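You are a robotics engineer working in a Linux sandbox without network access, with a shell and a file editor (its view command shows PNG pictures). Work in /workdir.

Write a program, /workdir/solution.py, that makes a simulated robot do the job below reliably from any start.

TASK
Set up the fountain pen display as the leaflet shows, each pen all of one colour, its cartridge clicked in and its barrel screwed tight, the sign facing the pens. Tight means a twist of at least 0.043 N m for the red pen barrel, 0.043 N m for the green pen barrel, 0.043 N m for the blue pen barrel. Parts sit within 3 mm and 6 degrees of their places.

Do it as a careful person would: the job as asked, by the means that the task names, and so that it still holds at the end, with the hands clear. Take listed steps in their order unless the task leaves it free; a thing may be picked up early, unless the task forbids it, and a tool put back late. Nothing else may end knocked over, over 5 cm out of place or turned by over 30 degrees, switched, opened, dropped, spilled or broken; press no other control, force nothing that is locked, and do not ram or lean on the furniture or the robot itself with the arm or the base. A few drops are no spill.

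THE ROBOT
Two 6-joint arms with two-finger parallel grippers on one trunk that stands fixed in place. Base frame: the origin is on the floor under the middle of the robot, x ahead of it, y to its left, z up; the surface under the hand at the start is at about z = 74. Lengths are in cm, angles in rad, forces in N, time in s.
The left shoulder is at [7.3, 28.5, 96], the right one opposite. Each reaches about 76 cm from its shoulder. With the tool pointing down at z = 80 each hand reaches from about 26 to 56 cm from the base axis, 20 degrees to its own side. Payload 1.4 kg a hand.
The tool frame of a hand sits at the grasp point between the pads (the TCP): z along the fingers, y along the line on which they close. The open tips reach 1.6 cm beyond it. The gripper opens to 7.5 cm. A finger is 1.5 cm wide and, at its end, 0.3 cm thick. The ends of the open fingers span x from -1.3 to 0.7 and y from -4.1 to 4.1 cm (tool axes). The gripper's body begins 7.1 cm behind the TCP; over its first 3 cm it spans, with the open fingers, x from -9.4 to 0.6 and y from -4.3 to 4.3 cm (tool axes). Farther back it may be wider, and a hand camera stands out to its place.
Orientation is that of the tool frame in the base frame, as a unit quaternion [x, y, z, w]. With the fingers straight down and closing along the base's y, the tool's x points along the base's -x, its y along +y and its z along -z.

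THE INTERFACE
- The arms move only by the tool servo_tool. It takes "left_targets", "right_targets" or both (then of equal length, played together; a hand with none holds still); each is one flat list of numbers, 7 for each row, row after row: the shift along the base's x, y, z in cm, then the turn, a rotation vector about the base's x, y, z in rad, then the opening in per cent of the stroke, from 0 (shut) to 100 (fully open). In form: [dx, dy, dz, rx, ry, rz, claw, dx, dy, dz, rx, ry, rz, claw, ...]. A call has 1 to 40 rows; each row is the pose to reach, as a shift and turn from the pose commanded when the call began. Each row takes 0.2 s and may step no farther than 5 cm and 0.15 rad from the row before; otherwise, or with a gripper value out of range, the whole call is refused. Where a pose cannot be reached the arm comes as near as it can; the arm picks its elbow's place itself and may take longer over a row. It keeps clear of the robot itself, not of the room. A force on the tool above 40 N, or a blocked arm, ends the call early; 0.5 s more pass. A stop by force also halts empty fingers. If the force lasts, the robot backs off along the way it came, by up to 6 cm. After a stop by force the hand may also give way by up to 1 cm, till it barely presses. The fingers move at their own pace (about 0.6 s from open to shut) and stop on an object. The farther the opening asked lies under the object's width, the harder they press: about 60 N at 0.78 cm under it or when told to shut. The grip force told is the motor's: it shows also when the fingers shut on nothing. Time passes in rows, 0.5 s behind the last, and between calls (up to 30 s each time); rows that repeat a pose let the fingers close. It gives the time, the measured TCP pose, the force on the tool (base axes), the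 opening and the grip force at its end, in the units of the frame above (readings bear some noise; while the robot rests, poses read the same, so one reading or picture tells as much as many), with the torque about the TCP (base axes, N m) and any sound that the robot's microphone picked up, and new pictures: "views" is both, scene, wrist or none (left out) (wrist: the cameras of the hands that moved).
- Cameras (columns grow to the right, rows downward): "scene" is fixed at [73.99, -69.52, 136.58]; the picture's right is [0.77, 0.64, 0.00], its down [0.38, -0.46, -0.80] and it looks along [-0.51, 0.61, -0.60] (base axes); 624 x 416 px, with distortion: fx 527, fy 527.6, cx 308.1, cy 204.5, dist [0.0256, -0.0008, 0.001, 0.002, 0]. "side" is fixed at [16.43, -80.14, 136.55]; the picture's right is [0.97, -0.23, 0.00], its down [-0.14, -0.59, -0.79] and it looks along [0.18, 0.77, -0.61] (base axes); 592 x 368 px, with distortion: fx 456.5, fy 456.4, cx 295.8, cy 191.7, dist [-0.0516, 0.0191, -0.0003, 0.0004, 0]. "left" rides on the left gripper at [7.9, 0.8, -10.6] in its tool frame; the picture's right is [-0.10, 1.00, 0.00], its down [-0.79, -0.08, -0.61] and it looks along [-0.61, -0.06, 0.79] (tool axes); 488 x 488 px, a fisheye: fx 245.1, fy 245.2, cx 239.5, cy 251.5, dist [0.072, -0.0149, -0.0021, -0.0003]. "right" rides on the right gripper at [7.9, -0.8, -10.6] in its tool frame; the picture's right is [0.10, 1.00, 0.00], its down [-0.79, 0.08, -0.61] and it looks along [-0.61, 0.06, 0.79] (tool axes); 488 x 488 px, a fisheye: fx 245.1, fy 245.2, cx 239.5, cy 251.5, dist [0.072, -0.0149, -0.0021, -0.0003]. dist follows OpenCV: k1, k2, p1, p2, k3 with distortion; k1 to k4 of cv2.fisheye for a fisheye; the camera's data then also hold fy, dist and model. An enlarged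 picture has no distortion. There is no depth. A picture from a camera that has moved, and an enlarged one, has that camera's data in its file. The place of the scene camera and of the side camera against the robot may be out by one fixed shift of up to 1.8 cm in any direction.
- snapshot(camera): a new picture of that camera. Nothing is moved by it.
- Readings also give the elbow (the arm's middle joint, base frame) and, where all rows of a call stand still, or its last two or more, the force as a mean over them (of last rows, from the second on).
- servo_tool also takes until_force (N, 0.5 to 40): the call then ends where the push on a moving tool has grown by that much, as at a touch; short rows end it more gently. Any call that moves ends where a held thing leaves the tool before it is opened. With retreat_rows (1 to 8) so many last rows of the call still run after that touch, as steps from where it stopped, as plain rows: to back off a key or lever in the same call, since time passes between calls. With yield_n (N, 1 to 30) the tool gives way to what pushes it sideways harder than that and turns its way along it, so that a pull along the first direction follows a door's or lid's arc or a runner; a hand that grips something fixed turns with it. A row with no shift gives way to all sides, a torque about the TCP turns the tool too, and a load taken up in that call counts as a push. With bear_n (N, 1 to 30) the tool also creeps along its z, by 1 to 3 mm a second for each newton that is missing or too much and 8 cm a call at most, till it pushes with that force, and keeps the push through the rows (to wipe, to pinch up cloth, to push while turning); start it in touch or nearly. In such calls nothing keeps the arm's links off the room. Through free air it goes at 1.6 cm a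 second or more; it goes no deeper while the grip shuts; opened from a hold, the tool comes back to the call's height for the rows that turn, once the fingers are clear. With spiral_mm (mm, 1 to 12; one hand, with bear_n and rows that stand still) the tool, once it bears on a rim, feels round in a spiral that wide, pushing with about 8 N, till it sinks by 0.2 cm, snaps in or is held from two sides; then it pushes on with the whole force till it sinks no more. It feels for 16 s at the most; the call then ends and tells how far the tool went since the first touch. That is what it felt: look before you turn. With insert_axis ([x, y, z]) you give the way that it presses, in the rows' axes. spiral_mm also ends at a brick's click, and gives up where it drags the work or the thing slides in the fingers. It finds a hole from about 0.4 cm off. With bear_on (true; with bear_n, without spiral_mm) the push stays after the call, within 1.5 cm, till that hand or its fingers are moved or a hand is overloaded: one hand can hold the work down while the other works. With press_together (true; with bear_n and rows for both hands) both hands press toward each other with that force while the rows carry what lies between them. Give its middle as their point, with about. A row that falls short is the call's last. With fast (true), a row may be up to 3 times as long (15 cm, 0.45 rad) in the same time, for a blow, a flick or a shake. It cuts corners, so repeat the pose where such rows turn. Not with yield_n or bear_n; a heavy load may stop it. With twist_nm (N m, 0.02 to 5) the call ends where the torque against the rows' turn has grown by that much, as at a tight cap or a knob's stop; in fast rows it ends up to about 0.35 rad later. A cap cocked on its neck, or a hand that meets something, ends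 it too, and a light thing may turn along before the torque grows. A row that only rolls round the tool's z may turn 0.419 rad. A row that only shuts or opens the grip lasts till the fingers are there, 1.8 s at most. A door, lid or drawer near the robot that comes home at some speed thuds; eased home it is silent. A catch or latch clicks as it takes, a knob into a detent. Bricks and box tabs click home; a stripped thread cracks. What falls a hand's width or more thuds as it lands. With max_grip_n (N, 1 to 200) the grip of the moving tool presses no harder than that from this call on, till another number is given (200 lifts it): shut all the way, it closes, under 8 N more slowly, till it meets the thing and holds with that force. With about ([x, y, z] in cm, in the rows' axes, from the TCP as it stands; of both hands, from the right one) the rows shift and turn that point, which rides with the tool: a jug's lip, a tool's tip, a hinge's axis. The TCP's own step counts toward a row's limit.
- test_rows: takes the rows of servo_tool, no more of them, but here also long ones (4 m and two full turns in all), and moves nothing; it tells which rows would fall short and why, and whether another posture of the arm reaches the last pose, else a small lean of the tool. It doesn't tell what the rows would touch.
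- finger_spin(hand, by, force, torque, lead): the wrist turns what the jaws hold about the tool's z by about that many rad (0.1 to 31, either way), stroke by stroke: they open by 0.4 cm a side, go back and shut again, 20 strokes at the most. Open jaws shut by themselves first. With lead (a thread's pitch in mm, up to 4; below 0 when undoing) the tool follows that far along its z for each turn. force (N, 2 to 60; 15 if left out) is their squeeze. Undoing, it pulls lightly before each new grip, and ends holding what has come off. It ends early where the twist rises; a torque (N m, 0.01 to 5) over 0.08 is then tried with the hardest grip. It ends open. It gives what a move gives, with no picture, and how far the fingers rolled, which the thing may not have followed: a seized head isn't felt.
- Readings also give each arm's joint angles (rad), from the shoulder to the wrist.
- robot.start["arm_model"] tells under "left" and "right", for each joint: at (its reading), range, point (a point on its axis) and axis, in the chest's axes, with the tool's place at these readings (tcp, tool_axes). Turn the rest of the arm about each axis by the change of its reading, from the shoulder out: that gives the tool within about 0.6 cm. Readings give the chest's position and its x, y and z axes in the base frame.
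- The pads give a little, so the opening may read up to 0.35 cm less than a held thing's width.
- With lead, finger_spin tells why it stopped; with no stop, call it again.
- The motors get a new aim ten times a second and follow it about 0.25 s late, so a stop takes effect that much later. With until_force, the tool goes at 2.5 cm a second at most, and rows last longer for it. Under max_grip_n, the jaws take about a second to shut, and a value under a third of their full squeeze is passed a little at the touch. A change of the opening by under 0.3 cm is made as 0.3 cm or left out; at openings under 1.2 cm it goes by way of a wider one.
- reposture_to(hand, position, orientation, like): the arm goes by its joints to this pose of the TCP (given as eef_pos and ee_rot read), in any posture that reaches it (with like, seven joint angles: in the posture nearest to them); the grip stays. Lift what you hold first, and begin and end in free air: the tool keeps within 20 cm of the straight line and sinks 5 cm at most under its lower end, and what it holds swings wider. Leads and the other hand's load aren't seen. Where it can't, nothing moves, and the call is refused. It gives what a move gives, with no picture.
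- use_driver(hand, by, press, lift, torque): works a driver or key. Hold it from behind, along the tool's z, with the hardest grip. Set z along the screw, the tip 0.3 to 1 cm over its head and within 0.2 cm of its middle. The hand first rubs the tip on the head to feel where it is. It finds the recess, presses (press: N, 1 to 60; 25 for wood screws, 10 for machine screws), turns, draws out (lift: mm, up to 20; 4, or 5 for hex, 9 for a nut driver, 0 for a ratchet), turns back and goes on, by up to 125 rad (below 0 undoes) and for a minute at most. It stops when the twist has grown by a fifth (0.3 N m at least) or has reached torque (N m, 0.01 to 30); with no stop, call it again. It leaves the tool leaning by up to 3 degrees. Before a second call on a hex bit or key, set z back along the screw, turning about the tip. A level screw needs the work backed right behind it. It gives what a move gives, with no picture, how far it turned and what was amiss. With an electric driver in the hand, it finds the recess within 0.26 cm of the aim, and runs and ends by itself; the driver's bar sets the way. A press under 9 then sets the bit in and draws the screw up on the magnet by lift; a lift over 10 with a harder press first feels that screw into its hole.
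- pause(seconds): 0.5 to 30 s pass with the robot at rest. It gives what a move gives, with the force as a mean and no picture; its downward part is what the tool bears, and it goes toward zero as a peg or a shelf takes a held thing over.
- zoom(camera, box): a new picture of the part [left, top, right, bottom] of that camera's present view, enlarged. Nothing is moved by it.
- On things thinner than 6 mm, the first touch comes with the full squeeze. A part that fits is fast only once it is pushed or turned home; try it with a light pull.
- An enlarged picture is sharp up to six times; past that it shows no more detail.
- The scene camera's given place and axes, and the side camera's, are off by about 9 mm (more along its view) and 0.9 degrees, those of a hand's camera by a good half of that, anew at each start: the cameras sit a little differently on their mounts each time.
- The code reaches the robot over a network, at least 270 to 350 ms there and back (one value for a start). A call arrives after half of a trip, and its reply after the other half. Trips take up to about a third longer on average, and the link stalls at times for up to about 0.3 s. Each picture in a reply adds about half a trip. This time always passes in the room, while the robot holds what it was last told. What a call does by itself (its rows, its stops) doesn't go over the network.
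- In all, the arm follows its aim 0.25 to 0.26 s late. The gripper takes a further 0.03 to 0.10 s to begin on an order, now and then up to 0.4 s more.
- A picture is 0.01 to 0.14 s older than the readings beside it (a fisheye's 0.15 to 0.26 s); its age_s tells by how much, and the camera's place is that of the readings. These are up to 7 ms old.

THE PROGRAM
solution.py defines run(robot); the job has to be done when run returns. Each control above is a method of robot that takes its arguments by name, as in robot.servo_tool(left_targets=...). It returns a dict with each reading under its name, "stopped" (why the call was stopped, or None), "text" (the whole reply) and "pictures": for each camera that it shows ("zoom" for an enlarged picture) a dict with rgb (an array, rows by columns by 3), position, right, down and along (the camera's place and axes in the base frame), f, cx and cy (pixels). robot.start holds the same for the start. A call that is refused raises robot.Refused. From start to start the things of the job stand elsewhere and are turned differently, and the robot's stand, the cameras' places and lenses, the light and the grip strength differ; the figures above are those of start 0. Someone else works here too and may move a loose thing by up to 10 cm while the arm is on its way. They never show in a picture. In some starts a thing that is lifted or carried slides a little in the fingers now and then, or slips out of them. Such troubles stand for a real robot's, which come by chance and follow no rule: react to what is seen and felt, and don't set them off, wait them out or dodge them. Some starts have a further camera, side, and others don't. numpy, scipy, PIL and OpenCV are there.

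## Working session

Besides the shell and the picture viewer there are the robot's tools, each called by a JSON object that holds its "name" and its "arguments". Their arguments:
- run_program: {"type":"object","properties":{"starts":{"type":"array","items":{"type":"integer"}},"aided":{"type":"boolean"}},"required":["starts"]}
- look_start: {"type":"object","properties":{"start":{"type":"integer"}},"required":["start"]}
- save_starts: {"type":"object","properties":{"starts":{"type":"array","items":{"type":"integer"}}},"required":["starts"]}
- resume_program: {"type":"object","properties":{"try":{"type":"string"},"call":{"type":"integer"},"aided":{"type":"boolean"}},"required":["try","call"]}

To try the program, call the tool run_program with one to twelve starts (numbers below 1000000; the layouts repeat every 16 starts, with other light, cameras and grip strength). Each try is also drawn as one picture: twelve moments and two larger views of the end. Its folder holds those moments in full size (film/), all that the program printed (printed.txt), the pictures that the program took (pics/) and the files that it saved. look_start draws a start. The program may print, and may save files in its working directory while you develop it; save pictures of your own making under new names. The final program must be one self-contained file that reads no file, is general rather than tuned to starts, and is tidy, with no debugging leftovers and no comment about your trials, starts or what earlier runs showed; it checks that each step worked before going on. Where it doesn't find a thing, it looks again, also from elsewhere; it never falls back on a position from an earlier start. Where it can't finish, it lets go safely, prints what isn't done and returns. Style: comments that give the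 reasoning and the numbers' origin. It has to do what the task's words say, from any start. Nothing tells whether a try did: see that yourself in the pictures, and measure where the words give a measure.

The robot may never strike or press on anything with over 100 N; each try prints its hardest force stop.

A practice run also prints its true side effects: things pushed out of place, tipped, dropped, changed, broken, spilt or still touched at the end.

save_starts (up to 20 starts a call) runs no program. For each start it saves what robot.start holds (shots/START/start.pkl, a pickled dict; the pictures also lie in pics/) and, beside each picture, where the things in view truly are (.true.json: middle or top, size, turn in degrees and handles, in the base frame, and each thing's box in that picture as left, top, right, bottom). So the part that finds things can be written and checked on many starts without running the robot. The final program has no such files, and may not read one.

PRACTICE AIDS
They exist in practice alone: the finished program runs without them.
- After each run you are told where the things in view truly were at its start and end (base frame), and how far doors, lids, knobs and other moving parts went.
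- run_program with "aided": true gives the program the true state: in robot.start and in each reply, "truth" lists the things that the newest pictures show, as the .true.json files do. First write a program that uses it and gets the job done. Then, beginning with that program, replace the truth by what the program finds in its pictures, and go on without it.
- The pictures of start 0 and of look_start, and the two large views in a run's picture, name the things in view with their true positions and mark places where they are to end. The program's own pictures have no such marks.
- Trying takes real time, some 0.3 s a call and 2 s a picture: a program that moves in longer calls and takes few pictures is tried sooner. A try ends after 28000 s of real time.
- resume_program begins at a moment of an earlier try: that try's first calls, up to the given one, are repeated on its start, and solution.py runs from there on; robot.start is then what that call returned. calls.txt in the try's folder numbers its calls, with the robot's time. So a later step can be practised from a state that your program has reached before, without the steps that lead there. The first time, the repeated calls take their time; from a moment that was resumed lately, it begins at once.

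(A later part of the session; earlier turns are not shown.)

View /workdir/dev/a.png

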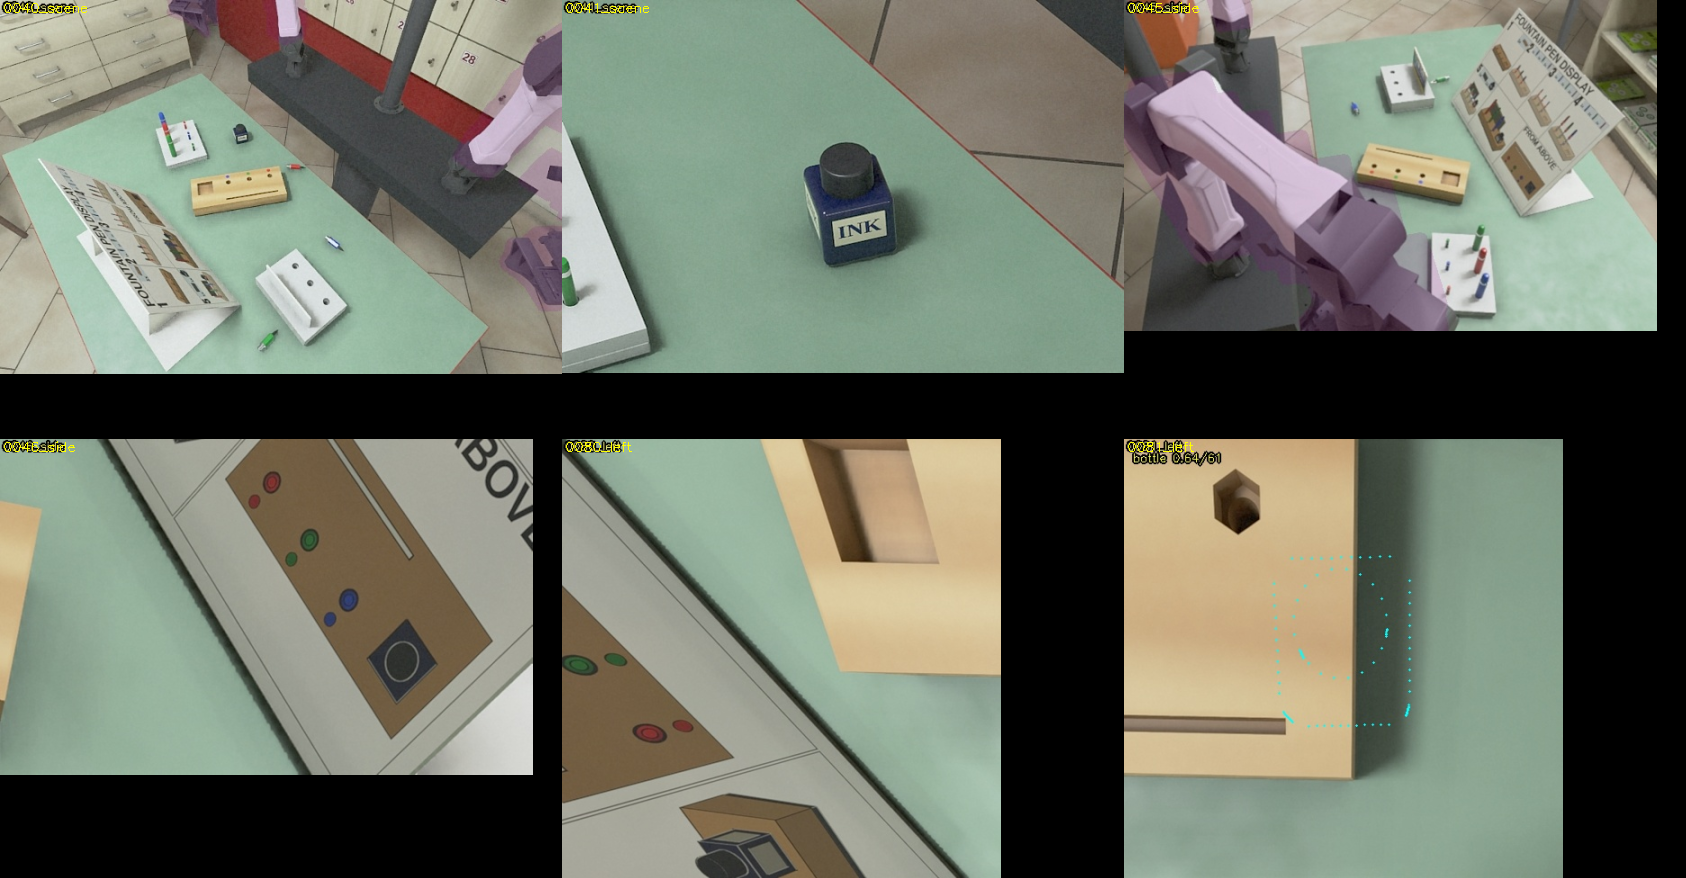

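```bash
cd /workdir && wc -l src/*.py && cat src/40_things.py
```

```text
   149 src/10_geom.py
    88 src/20_kin.py
   313 src/30_vision.py
    85 src/35_belief.py
   155 src/38_hand.py
   387 src/40_things.py
   234 src/50_arm.py
   278 src/60_world.py
   290 src/70_plan.py
   225 src/75_look.py
   332 src/80_skills.py
   164 src/85_job.py
  2700 total


# ----------------------------------------------------------------------------------------------
# The things. Their sizes are measured off enlarged pictures. Each has its z up when it stands
# as it should, the boxes that it fills, its outline, and the patches by which it is searched for.
# ----------------------------------------------------------------------------------------------

TABLE = 74.0
COLOURS = ("red", "green", "blue")
HERE = np.eye(4)


class Thing:
    plane = 0.0      # height over the table at which its patches show
    patches = []     # (shade, weight, (x from, x to, y from, y to)) in a view from above
    grain = 0.5      # cm for a pixel of that view
    yaws = np.arange(0, 180, 7.5) * DEG  # how the patches may be turned there
    turns = (0, math.pi)                 # and the thing against them
    reach = 1.8      # cm by which its outline may then be off
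    marks = []       # (point, shades): where it must show one of these
    reversed = spin(2, math.pi)          # how it may be taken for itself, turned round
    sure = 0.7       # the share of its outline that must fit when it is searched for

    def __init__(self, name):
        self.name, self.node, self.parent, self.known = name, None, None, False

    def pose(self):
        return self.node.value if self.parent is None else self.parent.pose() @ self.node.value

    def nodes(self):
        return [self.node] + ([] if self.parent is None else self.parent.nodes())

    def block(self):
        """The thing on the table that it stands in, or itself."""
        return self.parent.block() if isinstance(self.parent, Thing) else self

    def placed_boxes(self):
        T = self.pose()
        return [(T @ local, low, high) for local, low, high in self.boxes]

    def corners(self):
        return np.vstack([apply(T, box_corners(low, high)) for T, low, high in self.placed_boxes()])

    def middle(self):
        return self.corners().mean(axis=0)

    def outline(self, eye):
        return self.edges

    def resting(self, x, y, yaw):
        """Its pose on the table, when its patches lie at this place."""
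        return upright(x, y, TABLE - self.boxes[0][1][2], yaw)

    def settled(self, T):
        """The pose on the table that is nearest to T."""
        return self.resting(T[0, 3], T[1, 3], yaw_of(T))

    def doubt(self, T, shift_cm, yaw):
        """The covariance of its pose while it rests on the table."""
        return variances(shift_cm, shift_cm, 0.02, 0.0015, 0.0015, yaw)

    def play(self, size):
        """The covariance of a shift by about `size` cm, such as it can make where it is."""
        if self.parent is None:
            return self.doubt(self.pose(), size, size / 8) - self.doubt(self.pose(), 0, 0)
        spread = variances(*[size] * 3, *[size / 6] * 3)
        if not isinstance(self.parent, Thing):  # between two pads it swivels more easily still
            spread += carried(shift(*-PAD) @ self.node.value, variances(0, 0, 0, 0, size / 3, 0))
        return spread


def spot(shade, half_x, half_y, rim):
    """Patches for a rectangle of one shade, with other shades around it."""
    ratio = half_x * half_y / ((half_x + rim) * (half_y + rim) - half_x * half_y)
    return [(shade, 1 + 0.6 * ratio, (-half_x, half_x, -half_y, half_y)),
            (shade, -0.6 * (1 + ratio), (-half_x - rim, half_x + rim, -half_y - rim, half_y + rim))]


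class Stand(Thing):
    """Its frame lies in the middle of its top; the pens stand toward -y."""

    SOCKETS = {"red": (-9.2, -2.0), "green": (-3.4, -2.0), "blue": (2.4, -2.0)}
    SLOT, RECESS = (-3.4, 3.6), (8.85, -1.2)
    boxes = [(HERE, (-12.5, -5, -4), (12.5, 5, 0))]
    plane, patches = 2.5, spot("wood", 12.5, 5, 2.5)
    edges = np.vstack(
        [polygon_edge(rectangle(0, 0, 0, 12.5, 5), ANY, 0.6, 0.6),
         polygon_edge(rectangle(*SLOT, 0, 7.05, 0.23), LIGHTER, 0.6),
         polygon_edge(rectangle(*RECESS, 0, 2.05, 2.05), ANY, 0.4, 0.6)]
        + [polygon_edge(hexagon(x, y, 0, 1.3), LIGHTER, 0.18) for x, y in SOCKETS.values()]
        + [circle_edge((x, y - 2, 0.01), 0.5, unit(to_wood), 12, 0.5) for (x, y), to_wood
           in zip(SOCKETS.values(), [(-0.3, 0.6, 0.1), (0.9, 0.1, 0.1), (0.75, 0.45, -0.5)])])


class NibHolder(Thing):
    """The block that the sign starts in, leaning back in its slot."""

    SIGN = shift(0, 3.5, -1.0) @ spin(0, -3 * DEG)
    boxes = [(HERE, (-8.5, -6, -3.8), (8.5, 6, 0))]
    plane, patches = 3.0, spot("white", 8.5, 6, 2.5)
    marks = [((x, y, 0), ("white",)) for x in (-7, -2.6, 2.6, 7) for y in (-4.5, 0)]
    edges = np.vstack([circle_edge((x, -3, 0), 0.75, LIGHTER, 20, 1.5) for x in (-5.2, 0, 5.2)])

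    def outline(self, eye):
        return np.vstack([self.edges, box_edges(eye, *self.boxes[0][1:], 0.5, 0.3)])


class BarrelHolder(Thing):
    """A plate with holes for the cartridges (toward -y) and pegs for the barrels."""

    PLACES = (-5.2, 0.0, 5.2)
    boxes = [(HERE, (-8.5, -6, -2.0), (8.5, 6, 0))]
    plane, patches = 1.8, spot("white", 8.5, 6, 2.5)
    marks = [((x, 3, z), COLOURS) for x in PLACES for z in (0.7, 1.8, 3)]

    def outline(self, eye):
        plate = box_edges(eye, *self.boxes[0][1:], 0.4, 0.3)
        if self.known:
            return plate
        # While it is searched for, its barrels tell it from the other block.
        return np.vstack([plate] + [flanks(eye - (x, 3, 0), (0.3, 0.77), (5.5, 0.77), ANY, 0.4, 0.6)
                                    + np.r_[x, 3, np.zeros(11)] for x in self.PLACES])


class Leaflet(Thing):
    """A board on an easel, only ever in the way. Its frame lies in its lower edge."""

    BOARD = spin(0, -28 * DEG)
    boxes = [(BOARD, (-21, 0, 0), (21, 0.6, 29.7)), (HERE, (-21, 0, 0), (21, 19.3, 0.5))]
    patches = [("table", 1.0, (-20, 20, -1.6, 0)), ("table", -1.0, (-20, 20, 0, 2.4))]
    yaws, turns, sure = np.arange(-135, -44, 3) * DEG, (0,), 0.4
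    edges = polygon_edge(apply(BOARD, [(-21, 0, 0.2), (21, 0, 0.2), (21, 0, 29.7), (-21, 0, 29.7)]), ANY, 1.0)

    def resting(self, x, y, yaw):
        return upright(x, y, TABLE, yaw)


class Part(Thing):
    """A thing that has to be set in a place: `seat`, in the frame of the thing `base`.

    It is free above its seat from the height `clear` on, and a close fit below `entry`.
    """

    fold = 1        # how many times in a turn about its z it looks the same
    squeeze = 25    # N
    flats = (None, 0, 0)  # the width across its flat sides, the first one's direction, their spacing
    handle = 0.0    # a hand that is to set it in place must hold it above this height
    rest = 0.0      # how far it is raised from its resting pose when it has to be put down
    close_fit = 0.0  # the height on it at which the close fit begins
    leans = inset = None  # for a part that goes in corner first: how it leans, how far in the corner lands
    base = seat = None
    turned = 0

    def seats(self):
        return self.base.pose() @ self.seat @ spin(2, 2 * math.pi * np.arange(self.fold) / self.fold)

    def place(self):
        """The one of its like seats that it is meant for."""
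        return self.seats()[self.turned]

    def turn_for(self, seat):
        self.turned = self.turned if seat is None else seat
        return seat is not None

    def tool_over(self, height):
        """The pose of the hand that holds it, when it is this high over its place."""
        return shift(z=height) @ self.place() @ inv(self.node.value)

    def offset(self):
        """How far the start of its close fit is from where it should end up."""
        return apply(self.pose(), self.close_fit * EZ) - apply(self.place(), self.close_fit * EZ)

    def lies(self):
        return False

    def grip_frame(self):
        """The pose that its grips are counted from."""
        return self.pose()

    def pick_grips(self):
        return self.grips

    def held_by_end(self):
        """Whether a hand holds it from above, as it must to set it in place."""
        T = self.node.value
        return T[2, 2] < 0.1 and abs(T[1, 2]) < 0.3 and apply(inv(T), PAD)[2] > self.handle

    def face(self, direction, width):
        """The way across it, near this direction of its frame, in which the pads come to lie."""
        angle = math.atan2(direction[1], direction[0])
        if width == self.flats[0]:
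            angle -= wrap(angle - self.flats[1], self.flats[2])
        return np.array([math.cos(angle), math.sin(angle), 0])


class Rod(Part):
    """A slim part of one colour, with its frame at its lower end."""

    grain, yaws, reach = 0.25, np.arange(0, 180, 15) * DEG, 0.5
    fold = 24

    def __init__(self, colour):
        super().__init__(f"{colour} {self.kind}")
        self.colour, self.leaving = colour, LEAVING[colour]
        self.patches = spot(colour, (self.dyed[1] - self.dyed[0]) / 2, 0.85 * self.radius, 0.7)
        self.plane, self.reversed = 1.3 * self.radius, about(np.mean(self.dyed) * EZ, spin(0, math.pi))
        self.marks = [((0, 0, z), (colour,)) for z in np.interp([0.15, 0.3, 0.45, 0.6], [0, 1], self.dyed)]

    def resting(self, x, y, yaw):
        return upright(x, y, TABLE + self.radius, yaw) @ spin(1, math.pi / 2) @ shift(z=-np.mean(self.dyed))

    def settled(self, T):
        middle = apply(T, np.mean(self.dyed) * EZ)
        return pose(swing(T[:3, 2], unit(T[:3, 2] * (1, 1, 0))) @ T[:3, :3],
                    (middle[0], middle[1], TABLE + self.radius)) @ shift(z=-np.mean(self.dyed))

    def doubt(self, T, shift_cm, yaw):
        level = carried(pose(T[:3, :3]), variances(shift_cm, shift_cm, 0.06, 0.015, 0.015, yaw))
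        return level + variances(0, 0, 0, 0, 0, 0.3)

    def lies(self):
        return self.parent is None and lean_of(self.pose()) > 1

    def grip_frame(self):
        """Lying, it is gripped from above however it has rolled."""
        T = self.pose()
        return T @ spin(2, math.atan2(-T[2, 1], -T[2, 0])) if self.lies() else T

    def pick_grips(self):
        return self.lying_grips if self.lies() else self.grips


def post(radius, low, high):
    return HERE, (-radius, -radius, low), (radius, radius, high)


class Nib(Rod):
    """From its point up: nib and feed, the coloured hexagon, a steel collar, the threaded spigot."""

    kind, radius, length, dyed = "nib unit", 0.73, 5.8, (1.86, 4.6)
    FLATS, RIM, COLLAR, SPIGOT = 1.26, 0.775, 4.9, 0.555
    boxes = [post(0.35, 0, 1.86), post(0.64, 1.86, 4.6), post(RIM, 4.6, COLLAR), post(SPIGOT, COLLAR, length)]
    fold, squeeze = 6, 45
    clear, entry, close_fit, handle = 3.1, 1.24, 1.86, 4.5
    grips = all_round(top_grips(COLLAR + 0.12, 2 * SPIGOT), 24, fold)
    # Close by a wall there may be room for the fingers only at the spigot, or at the feed.
    lying_grips = (table_grips([(2.7, 0), (3.5, 0.6)], radius, FLATS) + table_grips([(1.1, 1.5)], radius, 0.7, True)
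                   + table_grips([(5.55, 0), (5.8, 0.4)], radius, 2 * SPIGOT, True))

    def outline(self, eye):
        low, high = self.dyed
        ridges = hexagon(0, 0, 0, self.FLATS)
        facing = (ridges + np.roll(ridges, -1, axis=0)) / 2
        shown = facing @ eye > (self.FLATS / 2) ** 2
        above = eye[2] > self.length + 0.3 * math.hypot(eye[0], eye[1])
        parts = [flanks(eye, (self.COLLAR, self.SPIGOT), (self.length, self.SPIGOT), ANY, 0.15, 0.7),
                 flanks(eye, (high, self.RIM), (self.COLLAR, self.RIM), ANY, 0.1, 0.5),
                 near_arc(eye, self.COLLAR, self.RIM, None if above else EZ, ANY, 0.4, 4.0 if above else 2.1),
                 near_arc(eye, self.length, self.SPIGOT, None if above else EZ, ANY, 0.5, 6.2 if above else 2.1),
                 near_arc(eye, high, self.RIM if eye[2] > high else 0.66, EZ, self.leaving)]
        for k, (ridge, after) in enumerate(zip(ridges, np.roll(ridges, -1, axis=0))):
            if shown[k] != shown[k - 1]:
                parts.append(line_edge(ridge + (low + 0.2) * EZ, ridge + (high - 0.3) * EZ, ridge, self.leaving, 0.13))
            # The hexagon ends in a short chamfer. Seen from the point, its colour ends at the far side.
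            if shown[k] == (eye[2] > low - 0.1 * norm(eye)):
                parts.append(line_edge(0.9 * ridge + low * EZ, 0.9 * after + low * EZ, -EZ, self.leaving, 0.15))
        if above:
            parts.append(circle_edge((0, 0, self.length), 0.37, LIGHTER, 16))
        return np.vstack(parts)

    def roll_in(self, view, T, hidden):
        """By how much it is turned about its axis against T, in the camera's frame, or None.

        The outline hardly tells, but the hexagon's faces differ in shade.
        """
        eye = inv(T)[:3, 3]
        degrees = round(math.atan2(eye[1], eye[0]) / DEG) + np.arange(-52, 53)
        z, angle = np.meshgrid(np.linspace(self.dyed[0] + 0.2, self.dyed[1] - 0.3, 16), degrees * DEG)
        points = np.stack([self.radius * np.cos(angle), self.radius * np.sin(angle), z], -1)
        uv = view.pixels(apply(T, points))
        seen = view.shows(uv) & ~hidden(points.reshape(-1, 3), eye).reshape(z.shape)
        level, score = np.log(view.sample(uv, 1.0) + 14), np.zeros(60)
        for k in range(3, len(degrees) - 3):
            both = seen[k - 3] & seen[k + 3]
            if both.sum() >= 4:
                step = np.median((level[k + 3] - level[k - 3])[both], axis=0)
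                score[degrees[k] % 60] += math.tanh(norm(step) / 0.4)
        best = int(score.argmax())
        score = np.roll(score, 30 - best)
        if score[30] < 0.06 + 1.6 * np.delete(score, np.arange(22, 39)).max():
            return None
        peak = np.maximum(score[24:37] - score[30] / 2, 0)
        return (best - 30 + np.average(np.arange(-6, 7), weights=peak)) * DEG


class Tube(Rod):
    """A round part: coloured, with a pale band."""

    def seats(self):
        """The nib unit rocks in its socket, but rights itself under what is set on it."""
        T = self.base.pose()
        return about(apply(T, Nib.length * EZ), pose(swing(T[:3, 2], EZ))) @ super().seats()

    def outline(self, eye):
        r, (below, above) = self.radius, self.band
        parts = [flanks(eye, low, high, self.leaving, self.length / 28) for low, high in self.sides]
        parts += [near_arc(eye, below, r, EZ, self.leaving), near_arc(eye, above, r, -EZ, self.leaving)]
        for way, (z, radius) in ((-1, self.sides[0][0]), (1, self.sides[-1][1])):
            facing = way * (eye[2] - z) > 0
            parts.append(near_arc(-eye if facing else eye, z, radius, way * EZ, self.leaving, 0.7))
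        return np.vstack(parts)


class Cartridge(Tube):
    kind, radius, length, dyed, band = "cartridge", 0.35, 3.8, (0, 3.8), (3.02, 3.35)
    sides = [((0.0, 0.23), (0.22, radius)), ((0.22, radius), (3.02, radius)), ((3.35, radius), (3.8, 0.3))]
    boxes = [post(radius, 0, length)]
    in_holder = (-3, -1)
    clear = entry = 0.9
    seat = shift(z=Nib.length - entry)
    grips = all_round(top_grips(2.1, 2 * radius), 24, 24)
    lying_grips = table_grips([(0.7, 0)], radius, 2 * radius)


class Barrel(Tube):
    kind, radius, length, dyed, band = "barrel", 0.775, 8.4, (0, 8.4), (5.8, 6.13)
    sides = [((0.0, radius), (5.8, radius)), ((6.13, radius), (7.85, 0.63)), ((7.85, 0.63), (8.4, 0.39))]
    boxes = [post(radius, 0, length)]
    in_holder, squeeze, rest = (3, 0), 40, 90 * DEG  # laid flat, it would roll away
    THREAD = 0.3  # it comes to rest this far over the collar, and is drawn down in three turns
    seat, entry = shift(z=Nib.COLLAR + THREAD), Nib.length - Nib.COLLAR - THREAD
    clear = entry + Cartridge.length - Cartridge.entry
    turning_grips = top_grips(4.4, 2 * radius)
    grips = all_round(turning_grips, 24, 24)
    lying_grips = table_grips([(2.4, 0), (1.2, 0.5)], radius, 2 * radius)


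class Sign(Part):
    """Its frame lies in its lower edge; the print faces -y."""

    LOW, HIGH = (-7, -0.2, 0), (7, 0.2, 7.5)
    boxes = [(HERE, LOW, HIGH)]
    flats = (0.4, math.pi / 2, math.pi)
    clear = entry = 1.2
    seat = shift(*Stand.SLOT, -entry)
    squeeze, leans, inset = 50, np.array([8, 3, 0.8]) * DEG, np.array([0.4, 0.22])
    grips = all_round([Grip(shift(x=x) @ grip.T, 0.4, grip.cost + (x / 6) ** 2)
                       for x in (-5.5, -3, 0, 3, 5.5) for grip in top_grips(5.3, 0.4)]
                      + [Grip(shift(x=-5.4) @ from_the_top(5, tilt), 0.4, 3) for tilt in (68, 78, 90, -30)], 2, 1)

    def pick_grips(self):
        """Out of easy reach it is pinched askew, and comes into line as it leaves the slot."""
        return self.grips + [grip.askew(apply(grip.T, (0, 0, 0.9)), 0, angle, 1 + (angle / 14) ** 2)
                             for grip in self.grips for angle in (-10, 10, -17, 17, -24, 24)]

    def outline(self, eye):
        return box_edges(eye, self.LOW, self.HIGH, 0.35)


class Bottle(Part):
    """Its frame lies in the middle of its base."""

    SHOULDER, CAP, TOP, ROUND = 4.0, 1.3, 5.6, 0.3
    LABEL = [(-1.38, -2, 1.57), (1.38, -2, 1.57), (1.38, -2, 3.33), (-1.38, -2, 3.33)]
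    boxes = [post(2, 0, SHOULDER), post(CAP, SHOULDER, TOP)]
    plane, grain, reach = 2.5, 0.4, 0.9
    yaws, turns = (0,), np.arange(0, 90, 22.5) * DEG
    patches = [("table", -1.0, (-2, 2, -2, 2)), ("table", 0.9, (-5.5, 5.5, -5.5, 5.5)), ("dark", 0.5, (-2, 2, -2, 2))]
    marks = [(corner, ("dark", "white", "blue")) for corner in rectangle(0, 0, SHOULDER, 1.3, 1.3)]
    fold, flats, sure = 4, (4.0, 0, math.pi / 2), 0.6
    clear = entry = 1.2
    seat = shift(*Stand.RECESS, -entry)
    leans, inset = np.array([6, 6, 0]) * DEG, np.array([0.35, 0.35])
    grips = all_round(top_grips(1.8, 4.0), 4, fold) + all_round(top_grips(SHOULDER + 0.25, 2 * CAP, 0.7), 24, fold)

    def outline(self, eye):
        labels = [polygon_edge(apply(turned, self.LABEL), -LIGHTER, 0.25)
                  for turned in spin(2, np.arange(4) * math.pi / 2) if unit(eye - 2.5 * EZ) @ turned[:3, 1] < -0.35]
        inner = 2 - self.ROUND
        body = skyline(eye, (-inner, -inner, self.ROUND), (inner, inner, self.SHOULDER - self.ROUND), self.ROUND, LIGHTER, 0.3)
        body = body[~Boxes(self.boxes[1:]).hide(body[:, :3], eye, -0.05)]
        cap = np.vstack([circle_edge((0, 0, self.TOP - 0.05), self.CAP, ANY, 20),
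                         flanks(eye, (self.SHOULDER + 0.1, self.CAP), (self.TOP - 0.1, self.CAP), ANY, 0.25)])
        # Against the dark glass the dark cap hardly shows.
        behind = cap[:, :3] + 20 * unit(cap[:, :3] - eye)
        cap[Boxes(self.boxes[:1]).hide(behind, eye, 0.0), 12] = 0.2
        return np.vstack(labels + [body, cap])
```

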